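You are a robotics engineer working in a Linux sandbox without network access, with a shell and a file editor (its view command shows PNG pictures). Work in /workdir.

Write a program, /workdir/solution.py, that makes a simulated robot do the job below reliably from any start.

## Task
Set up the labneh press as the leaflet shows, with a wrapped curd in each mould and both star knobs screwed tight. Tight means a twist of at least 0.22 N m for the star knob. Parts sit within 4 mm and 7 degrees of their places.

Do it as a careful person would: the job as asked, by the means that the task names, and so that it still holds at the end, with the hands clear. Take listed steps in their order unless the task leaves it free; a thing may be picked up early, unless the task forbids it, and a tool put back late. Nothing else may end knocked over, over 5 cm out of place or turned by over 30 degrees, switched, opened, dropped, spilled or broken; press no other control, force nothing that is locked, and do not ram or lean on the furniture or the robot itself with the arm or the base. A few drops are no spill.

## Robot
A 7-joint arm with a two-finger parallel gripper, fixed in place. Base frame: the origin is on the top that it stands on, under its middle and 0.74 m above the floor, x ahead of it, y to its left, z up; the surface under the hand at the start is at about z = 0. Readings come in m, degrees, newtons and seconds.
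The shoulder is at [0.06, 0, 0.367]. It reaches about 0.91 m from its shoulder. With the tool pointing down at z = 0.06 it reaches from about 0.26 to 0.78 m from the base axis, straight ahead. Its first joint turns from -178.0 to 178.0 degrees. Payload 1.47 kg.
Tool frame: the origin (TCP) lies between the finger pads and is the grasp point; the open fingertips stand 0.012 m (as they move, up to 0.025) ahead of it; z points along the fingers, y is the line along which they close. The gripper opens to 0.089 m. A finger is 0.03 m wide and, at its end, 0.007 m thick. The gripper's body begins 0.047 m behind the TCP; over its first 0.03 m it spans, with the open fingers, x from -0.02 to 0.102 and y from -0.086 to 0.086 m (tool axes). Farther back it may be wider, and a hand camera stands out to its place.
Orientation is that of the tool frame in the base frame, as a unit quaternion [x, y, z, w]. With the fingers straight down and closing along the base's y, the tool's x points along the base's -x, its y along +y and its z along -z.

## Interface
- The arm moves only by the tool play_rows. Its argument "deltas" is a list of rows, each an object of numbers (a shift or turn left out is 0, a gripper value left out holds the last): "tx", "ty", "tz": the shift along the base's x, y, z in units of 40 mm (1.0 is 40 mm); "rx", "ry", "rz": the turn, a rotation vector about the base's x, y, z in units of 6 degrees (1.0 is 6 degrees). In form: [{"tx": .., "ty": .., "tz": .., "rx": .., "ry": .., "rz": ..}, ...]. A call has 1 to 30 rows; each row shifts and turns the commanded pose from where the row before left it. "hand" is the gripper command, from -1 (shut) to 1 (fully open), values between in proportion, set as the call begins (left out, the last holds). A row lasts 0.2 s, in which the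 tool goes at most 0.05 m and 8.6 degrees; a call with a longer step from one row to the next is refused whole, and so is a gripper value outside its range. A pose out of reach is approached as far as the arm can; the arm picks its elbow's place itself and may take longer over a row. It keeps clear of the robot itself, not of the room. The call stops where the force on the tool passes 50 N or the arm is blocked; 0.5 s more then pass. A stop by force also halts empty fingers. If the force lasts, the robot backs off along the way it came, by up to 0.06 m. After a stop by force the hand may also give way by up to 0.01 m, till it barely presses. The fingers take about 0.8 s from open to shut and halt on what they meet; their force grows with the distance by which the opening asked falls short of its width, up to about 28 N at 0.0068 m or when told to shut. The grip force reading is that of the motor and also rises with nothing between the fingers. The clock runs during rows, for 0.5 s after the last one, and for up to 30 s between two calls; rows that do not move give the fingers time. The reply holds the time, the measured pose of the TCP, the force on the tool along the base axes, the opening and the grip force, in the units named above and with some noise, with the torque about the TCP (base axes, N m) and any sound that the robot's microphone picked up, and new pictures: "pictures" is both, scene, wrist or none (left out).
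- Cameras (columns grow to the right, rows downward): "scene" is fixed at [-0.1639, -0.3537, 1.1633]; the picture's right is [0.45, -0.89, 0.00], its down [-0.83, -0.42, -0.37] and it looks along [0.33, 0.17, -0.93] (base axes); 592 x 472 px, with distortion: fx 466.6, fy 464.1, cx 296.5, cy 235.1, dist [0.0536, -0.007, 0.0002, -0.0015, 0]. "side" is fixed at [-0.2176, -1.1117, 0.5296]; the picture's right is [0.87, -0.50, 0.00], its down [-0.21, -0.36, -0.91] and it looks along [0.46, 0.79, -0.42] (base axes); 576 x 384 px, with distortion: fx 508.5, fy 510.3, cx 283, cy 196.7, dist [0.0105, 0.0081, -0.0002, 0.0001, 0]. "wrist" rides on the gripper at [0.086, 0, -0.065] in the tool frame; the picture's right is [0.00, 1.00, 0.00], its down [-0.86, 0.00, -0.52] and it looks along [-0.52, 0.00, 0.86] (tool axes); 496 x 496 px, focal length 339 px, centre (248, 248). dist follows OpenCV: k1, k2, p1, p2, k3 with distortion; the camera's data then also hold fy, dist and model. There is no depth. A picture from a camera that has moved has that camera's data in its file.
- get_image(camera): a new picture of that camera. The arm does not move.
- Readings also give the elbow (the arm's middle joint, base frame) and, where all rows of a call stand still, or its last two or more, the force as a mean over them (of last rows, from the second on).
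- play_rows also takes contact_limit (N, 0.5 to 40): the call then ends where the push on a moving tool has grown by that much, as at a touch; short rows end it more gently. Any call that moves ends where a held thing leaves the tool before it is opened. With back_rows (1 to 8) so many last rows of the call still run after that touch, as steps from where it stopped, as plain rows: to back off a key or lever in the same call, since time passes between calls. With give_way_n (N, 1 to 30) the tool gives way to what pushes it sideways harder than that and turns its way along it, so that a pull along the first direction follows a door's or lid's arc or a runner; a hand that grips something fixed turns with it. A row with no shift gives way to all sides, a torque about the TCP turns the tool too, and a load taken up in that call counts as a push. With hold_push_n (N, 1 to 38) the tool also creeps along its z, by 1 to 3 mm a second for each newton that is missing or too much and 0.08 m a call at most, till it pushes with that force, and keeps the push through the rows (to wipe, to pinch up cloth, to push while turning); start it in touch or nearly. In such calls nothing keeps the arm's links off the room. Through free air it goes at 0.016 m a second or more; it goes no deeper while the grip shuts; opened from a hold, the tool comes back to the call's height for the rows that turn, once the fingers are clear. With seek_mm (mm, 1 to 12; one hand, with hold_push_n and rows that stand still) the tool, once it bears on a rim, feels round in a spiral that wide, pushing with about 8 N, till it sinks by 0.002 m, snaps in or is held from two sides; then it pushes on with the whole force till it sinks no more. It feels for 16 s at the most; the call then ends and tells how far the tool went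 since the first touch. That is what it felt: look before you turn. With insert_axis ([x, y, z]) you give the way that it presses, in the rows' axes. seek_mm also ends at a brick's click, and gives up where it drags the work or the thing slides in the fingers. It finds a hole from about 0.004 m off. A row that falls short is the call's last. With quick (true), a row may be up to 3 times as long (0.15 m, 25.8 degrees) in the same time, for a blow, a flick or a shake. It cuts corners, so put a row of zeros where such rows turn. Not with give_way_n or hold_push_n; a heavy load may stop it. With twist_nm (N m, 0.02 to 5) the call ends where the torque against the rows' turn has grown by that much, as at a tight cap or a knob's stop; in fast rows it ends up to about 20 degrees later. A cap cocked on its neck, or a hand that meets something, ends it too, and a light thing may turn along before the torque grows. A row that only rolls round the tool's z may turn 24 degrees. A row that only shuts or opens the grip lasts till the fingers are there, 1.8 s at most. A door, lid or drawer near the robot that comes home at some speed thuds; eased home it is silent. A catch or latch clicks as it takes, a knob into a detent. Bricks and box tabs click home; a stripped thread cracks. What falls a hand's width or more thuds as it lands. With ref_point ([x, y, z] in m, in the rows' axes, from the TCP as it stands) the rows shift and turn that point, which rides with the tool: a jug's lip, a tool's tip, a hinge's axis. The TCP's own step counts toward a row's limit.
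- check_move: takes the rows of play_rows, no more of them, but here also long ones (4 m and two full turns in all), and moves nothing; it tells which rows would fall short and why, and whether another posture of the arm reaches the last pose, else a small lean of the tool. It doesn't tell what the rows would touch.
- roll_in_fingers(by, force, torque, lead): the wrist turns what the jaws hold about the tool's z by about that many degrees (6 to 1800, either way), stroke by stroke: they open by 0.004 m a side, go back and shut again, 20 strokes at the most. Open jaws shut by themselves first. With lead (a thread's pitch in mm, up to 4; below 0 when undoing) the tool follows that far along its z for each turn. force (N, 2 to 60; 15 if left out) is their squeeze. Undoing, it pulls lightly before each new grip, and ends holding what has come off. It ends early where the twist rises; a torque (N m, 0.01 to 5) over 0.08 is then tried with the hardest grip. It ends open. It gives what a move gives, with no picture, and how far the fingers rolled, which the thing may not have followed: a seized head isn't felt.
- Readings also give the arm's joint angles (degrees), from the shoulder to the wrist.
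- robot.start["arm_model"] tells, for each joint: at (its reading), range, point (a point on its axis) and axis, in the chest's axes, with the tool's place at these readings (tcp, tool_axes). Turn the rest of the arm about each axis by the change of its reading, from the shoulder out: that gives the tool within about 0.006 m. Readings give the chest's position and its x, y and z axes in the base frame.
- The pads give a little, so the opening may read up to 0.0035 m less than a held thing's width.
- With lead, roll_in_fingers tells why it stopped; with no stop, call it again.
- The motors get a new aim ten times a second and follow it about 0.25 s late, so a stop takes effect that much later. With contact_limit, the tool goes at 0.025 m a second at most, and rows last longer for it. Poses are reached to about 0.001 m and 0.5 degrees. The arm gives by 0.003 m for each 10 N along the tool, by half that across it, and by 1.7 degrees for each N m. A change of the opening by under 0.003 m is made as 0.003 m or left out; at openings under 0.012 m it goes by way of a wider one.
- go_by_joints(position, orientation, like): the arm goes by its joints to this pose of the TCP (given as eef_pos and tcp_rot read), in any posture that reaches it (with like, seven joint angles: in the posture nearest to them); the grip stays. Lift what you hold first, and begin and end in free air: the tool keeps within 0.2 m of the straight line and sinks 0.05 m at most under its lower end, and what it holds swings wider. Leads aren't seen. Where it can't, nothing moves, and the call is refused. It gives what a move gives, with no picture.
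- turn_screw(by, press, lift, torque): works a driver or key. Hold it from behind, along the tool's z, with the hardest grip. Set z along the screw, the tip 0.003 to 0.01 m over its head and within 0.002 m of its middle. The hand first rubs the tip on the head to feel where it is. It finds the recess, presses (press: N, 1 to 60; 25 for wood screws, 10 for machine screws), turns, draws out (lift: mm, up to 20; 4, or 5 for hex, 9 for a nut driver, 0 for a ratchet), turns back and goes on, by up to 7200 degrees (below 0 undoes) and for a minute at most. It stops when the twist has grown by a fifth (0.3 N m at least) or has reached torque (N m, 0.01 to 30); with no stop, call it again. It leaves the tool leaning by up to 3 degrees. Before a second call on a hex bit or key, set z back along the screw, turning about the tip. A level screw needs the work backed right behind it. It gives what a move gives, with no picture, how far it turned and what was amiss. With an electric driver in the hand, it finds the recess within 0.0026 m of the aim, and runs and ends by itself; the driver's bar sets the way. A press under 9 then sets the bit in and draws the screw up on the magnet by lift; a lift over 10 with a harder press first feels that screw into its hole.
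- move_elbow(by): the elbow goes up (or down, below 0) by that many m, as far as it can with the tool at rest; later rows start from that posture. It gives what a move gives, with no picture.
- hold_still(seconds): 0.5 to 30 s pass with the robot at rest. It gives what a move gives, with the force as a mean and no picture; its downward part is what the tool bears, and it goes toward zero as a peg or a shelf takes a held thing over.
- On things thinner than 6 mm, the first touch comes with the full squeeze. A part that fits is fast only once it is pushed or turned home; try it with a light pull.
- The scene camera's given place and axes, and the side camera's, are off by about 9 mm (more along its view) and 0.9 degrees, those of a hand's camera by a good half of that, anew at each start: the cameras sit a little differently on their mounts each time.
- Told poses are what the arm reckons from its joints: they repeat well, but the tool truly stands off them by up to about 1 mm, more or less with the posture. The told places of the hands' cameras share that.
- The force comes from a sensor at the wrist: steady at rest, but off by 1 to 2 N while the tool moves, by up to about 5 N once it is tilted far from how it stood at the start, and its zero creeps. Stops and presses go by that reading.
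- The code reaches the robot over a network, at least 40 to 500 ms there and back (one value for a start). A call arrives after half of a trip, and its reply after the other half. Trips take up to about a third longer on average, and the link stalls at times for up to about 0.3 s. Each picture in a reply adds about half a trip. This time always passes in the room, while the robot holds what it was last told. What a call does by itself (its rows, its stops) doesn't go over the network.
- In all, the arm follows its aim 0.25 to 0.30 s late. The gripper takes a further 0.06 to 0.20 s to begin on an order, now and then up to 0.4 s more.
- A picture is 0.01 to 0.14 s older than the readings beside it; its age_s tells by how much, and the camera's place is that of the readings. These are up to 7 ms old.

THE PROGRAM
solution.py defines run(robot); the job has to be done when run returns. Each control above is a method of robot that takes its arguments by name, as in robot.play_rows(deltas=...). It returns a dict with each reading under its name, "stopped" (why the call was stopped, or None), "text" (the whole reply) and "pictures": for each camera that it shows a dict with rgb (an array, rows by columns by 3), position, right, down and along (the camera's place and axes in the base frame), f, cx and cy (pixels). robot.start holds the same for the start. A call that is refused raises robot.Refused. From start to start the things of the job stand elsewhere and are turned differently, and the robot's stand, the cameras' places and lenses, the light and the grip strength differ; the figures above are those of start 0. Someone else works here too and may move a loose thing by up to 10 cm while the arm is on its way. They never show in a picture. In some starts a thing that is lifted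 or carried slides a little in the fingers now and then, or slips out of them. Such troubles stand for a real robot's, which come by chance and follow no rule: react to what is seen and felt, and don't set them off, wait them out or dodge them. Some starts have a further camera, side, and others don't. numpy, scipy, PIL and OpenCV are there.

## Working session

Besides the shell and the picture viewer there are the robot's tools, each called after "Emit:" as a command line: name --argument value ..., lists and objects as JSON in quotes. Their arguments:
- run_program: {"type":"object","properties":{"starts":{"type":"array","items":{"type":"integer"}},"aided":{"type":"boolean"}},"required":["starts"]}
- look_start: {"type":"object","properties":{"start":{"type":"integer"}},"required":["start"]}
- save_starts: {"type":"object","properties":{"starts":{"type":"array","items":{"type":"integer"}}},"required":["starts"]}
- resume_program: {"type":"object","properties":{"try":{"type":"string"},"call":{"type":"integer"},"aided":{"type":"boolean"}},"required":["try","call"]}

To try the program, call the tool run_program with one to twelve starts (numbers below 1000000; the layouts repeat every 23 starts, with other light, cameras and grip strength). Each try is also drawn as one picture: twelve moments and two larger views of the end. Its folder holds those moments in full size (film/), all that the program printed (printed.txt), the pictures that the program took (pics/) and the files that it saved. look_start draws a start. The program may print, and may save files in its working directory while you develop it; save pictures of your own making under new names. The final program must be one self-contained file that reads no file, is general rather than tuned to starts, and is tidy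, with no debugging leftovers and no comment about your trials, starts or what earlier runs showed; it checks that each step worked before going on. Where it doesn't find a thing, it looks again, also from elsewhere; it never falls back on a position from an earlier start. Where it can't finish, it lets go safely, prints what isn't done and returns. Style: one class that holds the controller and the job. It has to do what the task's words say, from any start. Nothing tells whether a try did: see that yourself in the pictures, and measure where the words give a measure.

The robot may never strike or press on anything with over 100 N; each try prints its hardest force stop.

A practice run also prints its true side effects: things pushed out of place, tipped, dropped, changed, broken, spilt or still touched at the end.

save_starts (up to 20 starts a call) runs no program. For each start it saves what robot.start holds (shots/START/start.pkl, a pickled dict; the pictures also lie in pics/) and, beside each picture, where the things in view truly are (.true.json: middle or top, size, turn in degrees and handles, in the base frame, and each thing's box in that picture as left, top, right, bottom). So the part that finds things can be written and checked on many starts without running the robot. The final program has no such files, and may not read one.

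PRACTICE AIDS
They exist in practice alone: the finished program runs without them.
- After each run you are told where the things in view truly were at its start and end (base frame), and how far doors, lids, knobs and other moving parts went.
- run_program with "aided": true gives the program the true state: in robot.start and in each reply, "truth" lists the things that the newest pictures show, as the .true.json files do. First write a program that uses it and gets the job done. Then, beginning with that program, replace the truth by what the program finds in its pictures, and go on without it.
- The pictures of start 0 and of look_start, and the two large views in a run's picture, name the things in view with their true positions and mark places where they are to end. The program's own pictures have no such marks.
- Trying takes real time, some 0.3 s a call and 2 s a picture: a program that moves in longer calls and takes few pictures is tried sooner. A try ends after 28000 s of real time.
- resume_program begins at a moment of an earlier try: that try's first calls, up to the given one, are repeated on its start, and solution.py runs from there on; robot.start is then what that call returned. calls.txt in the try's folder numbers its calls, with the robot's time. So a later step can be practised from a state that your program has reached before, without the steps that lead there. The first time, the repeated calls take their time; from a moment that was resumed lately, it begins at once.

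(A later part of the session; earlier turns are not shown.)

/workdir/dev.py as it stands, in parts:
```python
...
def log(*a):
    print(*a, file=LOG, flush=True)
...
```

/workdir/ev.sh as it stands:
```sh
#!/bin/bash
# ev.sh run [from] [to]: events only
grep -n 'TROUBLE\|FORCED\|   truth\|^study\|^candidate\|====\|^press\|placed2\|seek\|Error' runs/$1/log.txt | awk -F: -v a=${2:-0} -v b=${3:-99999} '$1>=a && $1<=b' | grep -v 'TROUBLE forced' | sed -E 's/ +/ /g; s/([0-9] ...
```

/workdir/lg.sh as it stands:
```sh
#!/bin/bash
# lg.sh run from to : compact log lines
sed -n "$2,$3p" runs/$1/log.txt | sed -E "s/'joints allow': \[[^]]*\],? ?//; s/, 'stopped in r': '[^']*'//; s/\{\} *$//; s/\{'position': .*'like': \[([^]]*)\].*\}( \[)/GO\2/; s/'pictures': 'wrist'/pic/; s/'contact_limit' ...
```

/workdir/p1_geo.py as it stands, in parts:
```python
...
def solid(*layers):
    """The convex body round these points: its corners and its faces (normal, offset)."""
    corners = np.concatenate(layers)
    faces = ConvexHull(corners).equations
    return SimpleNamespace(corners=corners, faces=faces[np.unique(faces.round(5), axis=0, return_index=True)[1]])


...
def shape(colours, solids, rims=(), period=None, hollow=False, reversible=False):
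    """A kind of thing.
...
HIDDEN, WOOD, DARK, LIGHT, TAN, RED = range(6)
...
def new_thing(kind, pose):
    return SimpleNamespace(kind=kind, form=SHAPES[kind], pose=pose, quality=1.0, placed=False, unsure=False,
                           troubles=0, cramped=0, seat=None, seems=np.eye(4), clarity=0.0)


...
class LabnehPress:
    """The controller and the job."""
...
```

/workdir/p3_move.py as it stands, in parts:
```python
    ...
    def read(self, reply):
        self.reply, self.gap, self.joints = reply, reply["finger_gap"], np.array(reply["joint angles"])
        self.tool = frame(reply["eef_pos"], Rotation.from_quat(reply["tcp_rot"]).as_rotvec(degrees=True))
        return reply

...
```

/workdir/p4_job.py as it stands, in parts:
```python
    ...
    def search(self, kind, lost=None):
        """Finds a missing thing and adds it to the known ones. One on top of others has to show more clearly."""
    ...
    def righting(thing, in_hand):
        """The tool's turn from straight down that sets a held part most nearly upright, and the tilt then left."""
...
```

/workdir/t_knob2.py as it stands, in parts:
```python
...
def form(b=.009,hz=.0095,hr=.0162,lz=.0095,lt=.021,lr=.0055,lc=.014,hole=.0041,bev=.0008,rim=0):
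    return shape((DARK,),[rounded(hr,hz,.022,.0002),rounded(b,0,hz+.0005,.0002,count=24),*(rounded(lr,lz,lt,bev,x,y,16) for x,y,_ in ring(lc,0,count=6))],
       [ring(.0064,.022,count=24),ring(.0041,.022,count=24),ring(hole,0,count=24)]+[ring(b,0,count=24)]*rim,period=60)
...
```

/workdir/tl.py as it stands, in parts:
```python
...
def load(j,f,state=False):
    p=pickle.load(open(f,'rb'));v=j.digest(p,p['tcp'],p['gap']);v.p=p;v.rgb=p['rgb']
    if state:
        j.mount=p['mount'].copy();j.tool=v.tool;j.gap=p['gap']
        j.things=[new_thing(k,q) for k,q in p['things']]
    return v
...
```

```bash
cd /workdir; for r in runs/034_*; do echo "$r: $(grep '^TROUBLE' $r/log.txt | sed 's/TROUBLE the //' | cut -c1-45 | uniq -c | tr -s ' ' | tr '\n' ';')"; done; ./ev.sh 034_start177 | grep -v '^[0-9]*:candidate' | sed -n 5,70p
```

```text
runs/034_start162:  2 tray hangs from the fingertips; 2 arm was stopped on its way: stopped in row 1:; 2 curd has slipped from the fingers; 1 collar has slipped from the fingers;
runs/034_start163:  1 mould is not where it was;
runs/034_start164:  1 knob is not in the fingers;
runs/034_start165:  1 curd has slipped from the fingers; 1 plunger has slipped from the fingers; 1 plunger is not in the fingers;
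runs/034_start166:  1 tray has slipped from the fingers; 1 tray hangs from the fingertips; 1 bar is not in the fingers;
runs/034_start169:  1 tray has slipped from the fingers;
runs/034_start171:  1 mould has slipped from the fingers; 1 curd has slipped from the fingers; 1 plunger has slipped from the fingers; 1 bar has slipped from the fingers;
runs/034_start173:  1 tray has slipped from the fingers; 1 plunger has slipped from the fingers; 1 bar is not in the fingers;
runs/034_start174:  1 tray has slipped from the fingers; 1 tray hangs from the fingertips; 1 tray has slipped from the fingers; 1 mould has slipped from the fingers;
runs/034_start177:  10 curd has slipped from the fingers;
runs/034_start179: 
runs/034_start182:  1 fingers do not get down to the mould;
238:==== install curd
278:==== install curd
296:TROUBLE the curd has slipped from the fingers
297: truth [([0.312 -0.456 0.02] 0) ([0.143 -0.191 0.053] 0)] tool [ 0.195 -0.400 0.188]
312:press base [ 0.107 -0.191 0. ] yaw 1.5 tilt 0.0 q 0.71 err [ 0.1 -0.3 0.5] T 0
336:study curd [ 0.311 -0.456 0. ] yaw 0.1 tilt 0.0 q 0.80 err [-0.1 -0.1 0. ] T 0
357:TROUBLE the curd has slipped from the fingers
358: truth [([0.16 -0.426 0.024] 90) ([0.143 -0.191 0.053] 0)] tool [ 0.170 -0.370 0.362]
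373:press base [ 0.107 -0.191 0. ] yaw 1.5 tilt 0.0 q 0.74 err [ 0.1 -0.4 0.5] T 0
396:study curd [ 0.134 -0.456 0.024] yaw 35.9 tilt 89.4 q 0.86 err [0.5 0. 0.4] T 90
432:study curd [ 0.074 -0.418 0.024] yaw -0.5 tilt 89.9 q 0.86 err [ 0.3 -0.2 0.2] T 90
471:study curd [ 0.074 -0.416 0.024] yaw 10.4 tilt 89.2 q 0.87 err [ 0.1 -0.3 0.4] T 90
511:study curd [ 0.073 -0.415 0.024] yaw -17.0 tilt 89.5 q 0.87 err [-0.1 -0.4 0.4] T 90
539:TROUBLE the curd has slipped from the fingers
540: truth [([0.074 -0.398 0.024] 90) ([0.143 -0.191 0.053] 0)] tool [ 0.074 -0.409 0.034 ]
561:press base [ 0.107 -0.191 0. ] yaw 1.5 tilt 0.0 q 0.74 err [-0. -0.3 0.5] T 0
571:study curd [ 0.076 -0.461 0.024] yaw 35.1 tilt 89.4 q 0.87 err [ 0.6 -0.2 0.4] T 90
609:study curd [ 0.074 -0.418 0.024] yaw 45.7 tilt 89.5 q 0.87 err [ 0.3 -0.1 0.4] T 90
646:study curd [ 0.074 -0.416 0.024] yaw -56.8 tilt 88.9 q 0.88 err [ 0.4 -0.2 0.5] T 90
686:study curd [ 0.074 -0.417 0.024] yaw -46.2 tilt 89.5 q 0.88 err [ 0.6 -0.3 0.3] T 90
726:study curd [ 0.074 -0.418 0.024] yaw 35.3 tilt 89.2 q 0.88 err [ 0.2 -0.1 0.4] T 90
763:study curd [ 0.074 -0.414 0.024] yaw -16.5 tilt 89.2 q 0.88 err [ 0.3 -0.1 0.4] T 90
791:TROUBLE the curd has slipped from the fingers
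792: truth [([0.074 -0.398 0.027] 96) ([0.143 -0.191 0.053] 0)] tool [ 0.073 -0.408 0.037]
813:press base [ 0.107 -0.191 0. ] yaw 1.5 tilt 0.0 q 0.73 err [ 0.1 -0.2 0.5] T 0
823:study curd [ 0.074 -0.419 0.024] yaw -27.8 tilt 89.5 q 0.88 err [ 0.1 -0.7 0.4] T 90
863:study curd [ 0.072 -0.416 0.024] yaw -9.9 tilt 89.5 q 0.87 err [ 0. -0.5 0.4] T 90
898:study curd [ 0.074 -0.416 0.024] yaw 27.6 tilt 89.5 q 0.88 err [ 0.3 -0.7 0.3] T 90
913:TROUBLE the curd has slipped from the fingers
914: truth [([0.074 -0.396 0.024] 90) ([0.143 -0.191 0.053] 0)] tool [ 0.073 -0.402 0.039]
937:press base [ 0.107 -0.191 0. ] yaw 1.5 tilt 0.0 q 0.73 err [ 0.1 -0.3 0.5] T 0
947:study curd [ 0.073 -0.415 0.024] yaw 21.9 tilt 89.4 q 0.88 err [-0.4 0.1 0.3] T 90
977:TROUBLE the curd has slipped from the fingers
978: truth [([0.074 -0.398 0.025] 90) ([0.143 -0.191 0.053] 0)] tool [ 0.073 -0.410 0.036]
999:press base [ 0.107 -0.191 0. ] yaw 1.5 tilt 0.0 q 0.76 err [ 0.1 -0.3 0.5] T 0
1009:study curd [ 0.073 -0.419 0.024] yaw 39.2 tilt 89.2 q 0.87 err [ 0.5 -0.1 0.4] T 90
1051:study curd [ 0.073 -0.418 0.024] yaw -45.2 tilt 89.3 q 0.88 err [-0.2 0.3 0.4] T 90
1092:study curd [ 0.074 -0.414 0.024] yaw 39.6 tilt 89.2 q 0.87 err [ 0.5 -0.4 0.4] T 90
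1132:study curd [ 0.069 -0.412 0.024] yaw -49.6 tilt 89.4 q 0.88 err [-0.2 -0.3 0.4] T 90
1174:study curd [ 0.074 -0.416 0.024] yaw -27.8 tilt 89.4 q 0.86 err [0.2 0.1 0.4] T 90
1200:TROUBLE the curd has slipped from the fingers
1201: truth [([0.075 -0.398 0.024] 90) ([0.143 -0.191 0.053] 0)] tool [ 0.074 -0.409 0.033]
1216:press base [ 0.107 -0.191 0. ] yaw 1.5 tilt 0.0 q 0.75 err [ 0.3 -0.4 0.5] T 0
1237:study curd [ 0.074 -0.418 0.024] yaw 10.5 tilt 89.6 q 0.86 err [-0.3 -0.5 0.3] T 90
1265:TROUBLE the curd has slipped from the fingers
1266: truth [([0.075 -0.398 0.028] 93) ([0.143 -0.191 0.053] 0)] tool [ 0.074 -0.410 0.040]
1289:press base [ 0.107 -0.191 0. ] yaw 1.5 tilt 0.0 q 0.69 err [ 0.2 -0.5 0.5] T 0
1299:study curd [ 0.073 -0.418 0.024] yaw 7.1 tilt 89.4 q 0.88 err [-0. 0. 0.4] T 90
1336:study curd [ 0.074 -0.411 0.024] yaw -13.6 tilt 89.1 q 0.86 err [ 0.6 -0.5 0.4] T 90
1376:study curd [ 0.074 -0.417 0.024] yaw -2.8 tilt 89.2 q 0.87 err [0.5 0.3 0.4] T 90
1397:TROUBLE the curd has slipped from the fingers
1398: truth [([0.074 -0.398 0.038] 90) ([0.143 -0.191 0.053] 0)] tool [ 0.073 -0.403 0.054]
1421:press base [ 0.107 -0.191 0. ] yaw 1.5 tilt 0.0 q 0.70 err [ 0.1 -0.3 0.5] T 0
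1431:study curd [ 0.073 -0.417 0.024] yaw 14.5 tilt 89.2 q 0.88 err [ 0.4 -0.1 0.4] T 90
1457:TROUBLE the curd has slipped from the fingers
```

```bash
cd /workdir && ./lg.sh 034_start177 280 297 175; echo ...; ./lg.sh 034_start177 339 357 175; echo ...; ./lg.sh 034_start177 397 432 175; echo ...; ./lg.sh 034_start177 526 540 175
```

```text
 #215 t374 play1 {hand 0.53} [0.3572 -0.4709 0.1072] F [0.1 0.2 0.6] g 0.0685 0.0 q [-54 35 -5 108 5 38 -1] 
 #216 t375 play1 {pic} [0.3572 -0.4709 0.1072] F [0.2 0.4 0.5] g 0.0685 0.0 q [-54 35 -5 108 5 38 -1] 
view 37
hover curd [ 0.3578 -0.4697 -0. ] yaw 0.0 tilt 0.0 q 0.65 err [-0.2 -0.7 -0. ] true tilt 0 yaw 44.0
 #217 t377 play4 [0.3578 -0.4694 0.1027] F [0.1 0.2 0.7] g 0.0685 0.1 q [-53 35 -4 108 5 37 -1] 
 #218 t380 play15 {cl: 6} [0.3573 -0.4698 0.0477] F [0.4 0.6 0.8] g 0.0685 0.0 q [-55 43 -3 106 3 31 0] 
 #219 t382 play1 {hand 0.15} [0.3573 -0.4698 0.0476] F [0.4 0.5 0.6] g 0.0515 0.1 q [-55 43 -3 106 3 31 0] 
 #220 t383 play1 {hand 0.08} [0.3574 -0.4698 0.0476] F [0.7 0.6 0.9] g 0.0483 0.0 q [-55 43 -3 106 3 31 0] 
 #221 t384 play1 {hand 0.01} [0.3574 -0.4699 0.0479] F [0.2 0.2 1.4] g 0.0448 1.0 q [-55 42 -3 106 3 31 0] 
 #222 t385 play2 [0.3574 -0.4699 0.0479] F [0.5 0.3 1.6] g 0.0448 1.6 q [-55 42 -3 106 3 31 0] 
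 #223 t386 play1 {pic} [0.3574 -0.4699 0.0479] F [0.5 0.3 1.6] g 0.0448 1.2 q [-55 42 -3 106 3 31 0] 
view 38
held curd [ 0.3567 -0.4688 -0.001 ] yaw -0.1 tilt 0.3 q 0.90 err [-0.3 0.3 -1. ] true tilt 0 yaw 44.0
 bias [-1.5 -0.13 1.22] [-0. 0.2 -0. ]
 #224 t390 play13 {cl: 9.6} [0.358 -0.4693 0.0922] F [0.0 0.4 -0.1] g 0.0448 1.2 q [-54 37 -4 108 3 36 0] 
 #226 t392 play17 [0.1956 -0.4008 0.1885] F [0.0 0.1 0.8] g 0.0445 0.0 q [-75 4 3 137 0 39 1] {'stopped': 'stopped in row 8: the held thing left the tool; the commanded pose i
TROUBLE the curd has slipped from the fingers
 truth [([0.312 -0.456 0.02] 0) ([0.143 -0.191 0.053] 0)] tool [ 0.1956 -0.4008 0.1885]
...
 #267 t464 play1 {pic} [0.3122 -0.4558 0.1081] F [0.3 0.4 0.6] g 0.0685 0.0 q [-58 29 -4 117 4 34 -4] 
view 49
hover curd [ 0.3123 -0.4562 -0. ] yaw 0.1 tilt 0.0 q 0.65 err [ 0.3 -0.2 -0. ] true tilt 0 yaw 34.0
 #268 t466 play4 [0.312 -0.4559 0.1021] F [0.1 0.2 0.5] g 0.0685 0.1 q [-57 30 -4 116 4 34 -4] 
 #269 t469 play14 {cl: 6} [0.3117 -0.456 0.0469] F [0.2 0.0 0.5] g 0.0685 0.0 q [-58 38 -3 115 4 27 -4] 
 #270 t470 play1 {hand 0.15} [0.3117 -0.456 0.0469] F [0.1 0.0 0.8] g 0.0515 0.0 q [-58 38 -3 115 5 27 -4] 
 #271 t472 play1 {hand 0.08} [0.3117 -0.4561 0.0469] F [-0.2 -0.1 0.8] g 0.0483 0.3 q [-58 38 -3 115 5 27 -4] 
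 #272 t473 play1 {hand 0.01} [0.3117 -0.4561 0.0471] F [-0.2 0.3 1.2] g 0.0451 1.2 q [-58 38 -3 115 5 27 -4] 
 #273 t474 play2 [0.3117 -0.4561 0.0471] F [0.0 0.2 1.2] g 0.0451 1.7 q [-58 38 -3 115 5 27 -4] 
 #274 t475 play1 {pic} [0.3117 -0.4561 0.0471] F [0.0 0.2 1.2] g 0.0451 1.3 q [-58 38 -3 115 5 27 -4] 
view 50
held curd [ 0.3112 -0.4551 -0.0011] yaw -0.2 tilt 0.5 q 0.89 err [-0.7 0.7 -1.1] true tilt 0 yaw 34.0
 bias [-1.51 -0.04 1.27] [ 0. -0.53 0. ]
 #275 t478 play13 {cl: 9.2} [0.3123 -0.4566 0.092] F [-0.2 -0.1 -0.3] g 0.0451 1.3 q [-57 32 -4 116 4 32 -4] 
 #277 t483 play15 [0.0739 -0.2697 0.2696] F [0.0 0.0 -0.2] g 0.0451 1.4 q [-87 -38 0 159 0 58 0] 
 #279 t484 play2 [0.074 -0.2698 0.2696] F [0.0 -0.1 -0.1] g 0.0451 1.1 q [-87 -38 0 159 0 58 0] 
 #280 t487 play11 [0.1523 -0.3349 0.324] F [-0.1 -0.2 -0.4] g 0.0451 1.3 q [-85 -35 -2 155 32 49 -29] 
 #281 t488 play11 [0.1703 -0.3705 0.3628] F [-0.2 -0.1 0.4] g 0.0445 0.0 q [-82 -34 -5 153 46 44 -42] {'stopped': 'stopped in row 5: the held thing left the tool; the commande
TROUBLE the curd has slipped from the fingers
...
 #320 t557 play15 [0.1365 -0.4624 0.0962] F [0.0 -0.3 1.0] g 0.0883 0.0 q [-86 35 7 108 -8 58 -3] 
 #321 t558 play1 {hand 0.53} [0.1365 -0.4623 0.0962] F [0.1 -0.3 0.6] g 0.0685 0.1 q [-86 35 7 108 -8 58 -3] 
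 #322 t559 play1 {pic} [0.1365 -0.4623 0.0962] F [0.0 -0.2 0.7] g 0.0685 0.0 q [-86 35 7 108 -8 57 -3] 
view 61
hover curd [ 0.1346 -0.4563 0.0242] yaw 35.9 tilt 89.4 q 0.41 err [ 0.5 -0.3 0.4] true tilt 90 yaw -162.0
 #323 t561 play4 [0.1358 -0.4602 0.0909] F [-0.2 -0.4 0.6] g 0.0685 0.1 q [-86 36 7 108 -8 57 -2] 
 #324 t564 play14 {cl: 6} [0.1301 -0.443 0.0395] F [0.1 -0.2 0.8] g 0.0685 0.1 q [-86 40 7 111 -9 50 -1] 
 #325 t565 play1 {hand 0.15} [0.1306 -0.4429 0.0393] F [0.2 -0.4 0.7] g 0.0515 0.0 q [-86 40 6 111 -10 50 0] 
 #326 t567 play1 {hand 0.08} [0.1306 -0.4429 0.0393] F [0.0 -0.6 0.8] g 0.0483 0.0 q [-86 40 6 111 -10 50 0] 
 #327 t568 play1 {hand 0.01} [0.1304 -0.443 0.0397] F [0.1 -0.5 0.5] g 0.0461 0.1 q [-86 40 6 111 -9 50 -1] 
 #328 t569 play2 [0.1307 -0.4429 0.0396] F [0.0 -0.7 0.4] g 0.0456 1.3 q [-86 40 6 111 -9 50 -1] {'stopped': 'stopped in row 1: the held thing left the tool; the commanded pos
 #329 t570 play2 [0.1307 -0.4428 0.0396] F [-0.2 -0.8 0.7] g 0.0456 1.0 q [-86 40 6 111 -9 50 -1] 
 #330 t570 play1 {pic} [0.1307 -0.4428 0.0396] F [0.1 -0.8 0.7] g 0.0456 1.4 q [-86 40 6 111 -9 50 -1] 
view 62
held curd [ 0.1349 -0.4558 0.0244] yaw 35.8 tilt 90.7 q 0.78 err [-0.2 0.2 0.1] true tilt 90 yaw -162.0
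 bias [-0.35 -0.03 0.03] [ 0. 1.48 -0.03]
 #331 t574 play13 {cl: 8.7} [0.131 -0.4427 0.0849] F [-0.1 0.0 -0.1] g 0.0451 0.6 q [-86 34 7 112 -8 54 -2] 
 #332 t574 play1 {pic} [0.1311 -0.4427 0.0848] F [-0.1 -0.1 -0.1] g 0.0456 0.7 q [-86 34 7 112 -8 54 -2] 
view 63
 supports 0.66 0.65 0.65
held curd [ 0.1354 -0.4559 0.0694] yaw 35.8 tilt 89.1 q 0.65 err [0.3 0.2 0.7] true tilt 90 yaw -162.0
 slide [-0.13 -0.03 0.16] [ 0. -0.08 -0.01]
 #334 t580 play10 [0.0743 -0.4093 0.0808] F [-0.2 -0.3 -0.1] g 0.0451 0.5 q [-92 40 4 105 -1 71 3] 
 #335 t585 play19 {cl: 4} [0.074 -0.4097 0.0338] F [-0.8 -0.9 2.2] g 0.0456 1.1 q [-91 46 3 103 -1 66 2] 
 #336 t586 play1 {hand 0.35} [0.0739 -0.41 0.0326] F [-0.3 -0.3 0.9] g 0.0605 0.0 q [-91 46 3 103 -1 66 2] 
 #337 t588 play6 [0.0736 -0.4096 0.0928] F [-0.2 -0.2 0.7] g 0.0605 0.1 q [-91 38 2 105 -1 72 2] 
 #339 t592 play14 [0.0706 -0.3664 0.1926] F [-0.3 -0.3 1.1] g 0.0605 0.1 q [-86 -12 -1 172 5 -10 -4] 
 #340 t592 play1 {pic} [0.0706 -0.3664 0.1925] F [-0.3 -0.4 1.0] g 0.0605 0.0 q [-86 -12 -1 172 5 -10 -4] 
view 64
 #342 t597 play18 [0.0232 -0.417 0.186] F [-0.2 -0.4 1.0] g 0.0605 0.1 q [-112 4 17 139 -2 37 65] 
 #343 t598 play1 {pic} [0.0232 -0.4169 0.186] F [-0.1 -0.3 1.0] g 0.0605 0.1 q [-112 4 17 139 -2 37 65] 
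view 65
 #345 t603 play24 [0.1236 -0.4188 0.1861] F [-0.1 -0.3 0.8] g 0.0605 0.0 q [-112 5 31 138 -5 38 -60] 
 #346 t604 play1 {pic} [0.1236 -0.4189 0.1861] F [-0.1 -0.4 0.8] g 0.0605 0.0 q [-112 5 31 138 -5 38 -60] 
view 66
study curd [ 0.0741 -0.4182 0.0242] yaw -0.5 tilt 89.9 q 0.86 err [ 0.3 -0.2 0.2] true tilt 90 yaw 180.0
...
 #425 t740 play2 [0.0745 -0.4008 0.0398] F [0.1 -0.1 1.0] g 0.0451 1.6 q [-116 38 27 122 -23 47 19] 
 #426 t741 play1 {pic} [0.0745 -0.4008 0.0398] F [0.3 -0.3 1.2] g 0.0456 1.2 q [-116 38 27 122 -23 47 19] 
view 82
held curd [ 0.0743 -0.4152 0.0243] yaw -16.9 tilt 90.4 q 0.68 err [ 0.5 -0.2 0.1] true tilt 90 yaw 180.0
 bias [-0.51 0.04 0.2 ] [0. 0.98 0.02]
 #427 t744 play13 {cl: 9.2} [0.0739 -0.4001 0.0847] F [-0.1 -0.1 0.0] g 0.0451 0.1 q [-119 31 31 123 -20 52 17] 
 #428 t745 play1 {pic} [0.0739 -0.4002 0.0847] F [0.1 -0.1 -0.1] g 0.0451 0.8 q [-119 31 31 123 -20 52 17] 
view 83
 supports 0.58 0.71 0.71
held curd [ 0.0738 -0.4147 0.0692] yaw -16.9 tilt 90.3 q 0.71 err [-0.1 0.3 0.1] true tilt 90 yaw 180.0
 slide [-0.37 -0.02 0.11] [0. 0.9 0.07]
 #430 t750 play6 [0.0742 -0.4097 0.0823] F [-0.2 -0.1 -0.1] g 0.0451 0.8 q [-113 44 28 104 -17 73 15] 
 #431 t754 play20 {cl: 4} [0.074 -0.4095 0.034] F [0.2 0.0 1.7] g 0.0451 1.0 q [-112 50 26 102 -20 69 16] {'stopped': 'stopped in row 17: the held thing left the tool; the com
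TROUBLE the curd has slipped from the fingers
 truth [([0.074 -0.398 0.024] 90) ([0.143 -0.191 0.053] 0)] tool [ 0.074 -0.4095 0.034 ]
```

```bash
cd /workdir && cat tl.py && cat > t1.py <<'EOF'
from tl import *
import pickle
for n in (63,83):
    p=pickle.load(open(f'runs/034_start177/v{n:03d}.pkl','rb')); k,ih=p['held']; print(k,ih.round(3))
    th=new_thing(k,np.eye(4)); print(LabnehPress.righting(th,ih))
    th.form=shape((LIGHT,),[solid(th.form.corners)]); print(LabnehPress.righting(th,ih))
EOF
python3 t1.py
```

```text
import sys,time,pickle,glob
from truth import things
src=open('/workdir/p1_geo.py').read()+open('/workdir/p2_see.py').read()+open('/workdir/p3_move.py').read()+open('/workdir/p4_job.py').read()
exec(src)
from mont import mont
np.set_printoptions(precision=4,suppress=True,linewidth=150)
def log(*a): pass
def new(start=0):
    j=LabnehPress(SimpleNamespace(start=pickle.load(open(f'/workdir/shots/{start}/start.pkl','rb'))));j.note=lambda *a,**k:None;return j
def load(j,f,state=False):
    p=pickle.load(open(f,'rb'));v=j.digest(p,p['tcp'],p['gap']);v.p=p;v.rgb=p['rgb']
    if state:
        j.mount=p['mount'].copy();j.tool=v.tool;j.gap=p['gap']
        j.things=[new_thing(k,q) for k,q in p['things']]
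    return v
def T(kind,pose): return new_thing(kind,pose)
def draw(j,v,items,scale=2,crop=None):
    im=cv2.resize(np.ascontiguousarray(v.rgb[...,::-1]),None,fx=scale,fy=scale,interpolation=cv2.INTER_CUBIC);P=[]
    for it in items:
        pts=it if isinstance(it,np.ndarray) else apply(it.pose,j.outline(it,it.pose,v)[0])
        px=(j.project(v,pts)+.5)*scale-.5;P.append(px)
        for x,y in px: cv2.circle(im,(int(round(x)),int(round(y))),1 if scale>1.5 else 0,(0,255,0),-1)
    if crop and len(np.concatenate(P)):
        c=np.concatenate(P).mean(0).astype(int).clip(crop//2,496*scale-crop//2).astype(int);im=im[c[1]-crop//2:c[1]+crop//2,c[0]-crop//2:c[0]+crop//2]
    return im
PAL=np.array([[0,0,0],[40,70,120],[90,90,90],[230,230,230],[0,200,255],[0,0,255]],np.uint8)
import __main__
for _k in ('LabnehPress','SimpleNamespace'): setattr(__main__,_k,globals()[_k])
def at(run,pat,n=0):
    """view number preceding the n-th log line matching pat"""
    import re
    v=None;out=[]
    for l in open(f'/workdir/runs/{run}/log.txt'):
        if l.startswith('view '): v=int(l.split()[1])
        elif re.search(pat,l): out.append((v,l.strip()))
    return out
def job(run,state='state.pkl'):
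    j=new(0); j.__dict__.update(pickle.load(open(f'/workdir/runs/{run}/{state}','rb'))); j.held=None; return j
def vw(j,run,n,state=True): return load(j,f'/workdir/runs/{run}/v{n:03d}.pkl',state)
curd [[ 0.103  0.316 -0.943  0.018]
 [-0.951  0.309  0.    -0.   ]
 [ 0.291  0.897  0.332  0.01 ]
 [ 0.     0.     0.     1.   ]]
((0, np.float64(70.0), 0), np.float64(0.597074847214202))
((0, np.float64(-35.0), 0), np.float64(74.4029251527858))
curd [[-0.096  0.319 -0.943  0.019]
 [-0.958 -0.288  0.     0.   ]
 [-0.271  0.903  0.333  0.009]
 [ 0.     0.     0.     1.   ]]
((0, np.float64(70.0), 0), np.float64(0.5463465901260349))
((0, np.float64(-35.0), 0), np.float64(74.45365340987397))
```

```bash
cd /workdir && cat > slips.py <<'EOF'
import re,glob,sys,collections
for f in sorted(glob.glob('runs/*/log.txt')):
    r=f.split('/')[1]
    if not (int(sys.argv[1])<=int(r[:3])<=int(sys.argv[2])): continue
    L=open(f).read()
    if 'FORCED' in L or 'juggle' in L: continue
    L=L.split('\n'); out=[]; gap=0
    for i,l in enumerate(L):
        g=re.search(r'\] g ([\d.]+) ',l)
        if g: gap=float(g.group(1))
        if l.startswith('   bias'):
            k=L[i-1].split()[1]; out.append(k[:2]+(f'{gap*1000:.0f}' if k=='curd' else ''))
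        if l.startswith('   slide') and out:
            w=[float(x) for x in re.findall(r'-?\d+\.\d*',l)]
            if max(map(abs,w[:3]))>1.5 or max(map(abs,w[3:]))>3: out[-1]+=f'~{w[2]:.0f}'
        if l.startswith('TROUBLE') and 'slipped' in l and out: out[-1]+='!'
    s=' '.join(out)
    if '!' in s or '~' in s: print(r[1:3]+'_'+r[9:],s[:170])
EOF
python3 slips.py 25 34
```

```text
25_25 tr mo mo cu43 cu43 pl~1 pl ba~-3 ba~-3~0 ba co co kn kn kn
25_30 tr mo! mo mo cu42 cu44 pl pl ba ba! ba co co kn kn
25_35 tr! tr mo~6 mo cu45 cu43 cu42 pl pl pl
25_38 tr~2 mo mo cu43 cu42 pl pl ba co co co kn kn kn
25_44 tr~7 mo mo mo mo mo cu43 cu43 cu43 pl! pl pl~8 ba! ba! ba co co co kn kn kn
26_35 tr mo~3 mo cu43 cu45 cu42 pl pl~5 ba ba~5 co co!
26_39 tr mo~6 mo cu42 cu42!
26_45 tr mo mo~-2 mo cu43 cu43 cu42 pl pl ba co co kn kn kn
26_46 tr~2 mo mo mo cu43 cu42 pl pl ba co co kn kn kn
26_51 tr mo mo~-2 mo cu42 cu45 pl pl ba co co kn kn
26_57 tr mo~-2 mo cu42 cu42 cu42~-2 cu42 pl pl ba co co co kn kn
26_60 tr tr mo mo cu43 cu46!~-3 cu45 pl pl pl ba~-1 co co co kn kn kn
27_35 tr mo~4 mo cu43! cu42 cu43~2 pl pl ba ba co co co~-2 kn!
27_39 tr mo mo cu45!~6 cu42~6 cu43~2 pl pl ba~3 co~-2 co kn kn
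27_44 tr~5 mo!
27_49 tr mo mo mo~5~5 cu42 cu43 cu43 pl pl! pl pl ba ba co co kn kn
27_56 tr~10 mo mo cu42
27_59 tr mo mo cu43 cu42 pl pl ba co co kn~1 kn
27_64 tr~12 mo mo cu43 cu43 pl pl ba~3 co co co kn kn kn
32_153 tr~3 mo mo cu43 cu43 pl pl ba co co co kn kn kn
32_158 tr tr mo~2 mo cu41 cu43 pl pl ba co co kn kn kn
32_93 tr mo~3 mo cu43!~2 cu35 cu55 cu38 cu54 cu40~-13 cu57
32_94 tr mo mo cu43 cu42 pl pl ba co co kn kn kn~2 kn kn~-2
32_99 tr mo mo! mo mo cu45 cu39 cu43 pl pl~1 ba ba co co kn kn! kn kn
34_162 tr~11~-2 tr~4 tr mo mo cu44 cu45 cu46! cu46! cu45 pl pl ba co co! co kn kn
34_165 tr mo mo~4 cu45! cu45 cu45 pl pl! pl pl ba~4 co co~-2 kn kn
34_166 tr! tr~4 tr mo mo~-2 mo cu45 cu45 pl pl ba ba co co kn kn
34_169 tr! tr mo mo cu45 cu45 pl pl pl ba co co kn kn
34_171 tr mo mo! mo mo mo mo mo cu46 cu45! cu45 pl! pl pl ba! ba co co kn kn
34_173 tr! tr mo mo~15~2 cu45 cu44 cu45 pl! pl pl ba ba co co co kn kn
34_174 tr! tr~8! tr mo! mo mo cu45 cu45 pl pl ba co co kn kn
34_177 tr mo mo cu46 cu45! cu45! cu46 cu45 cu45 cu46!~-15 cu45 cu46 cu46 cu46 cu45 cu45!~-4 cu45 cu45! cu45!~-4 cu45 cu45 cu45 cu45 cu46! cu45!~2 cu45~9 cu45 cu45! cu45!~-10
34_182 tr mo mo~-3 mo cu45 cu45 cu45 pl pl ba co co co kn kn kn
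```

```bash
cd /workdir && wc -l p*.py && cat build.sh
```

```text
  278 p1_geo.py
  415 p2_see.py
  249 p3_move.py
  657 p4_job.py
 1599 total
#!/bin/bash
# usage: build.sh [extra files appended after the final program]; with none, the debug lines are stripped
cd /workdir
if [ $# -eq 0 ]; then python3 strip.py > solution.py; else cat p1_geo.py p2_see.py p3_move.py p4_job.py "$@" > solution.py; fi
python3 -m py_compile solution.py
```

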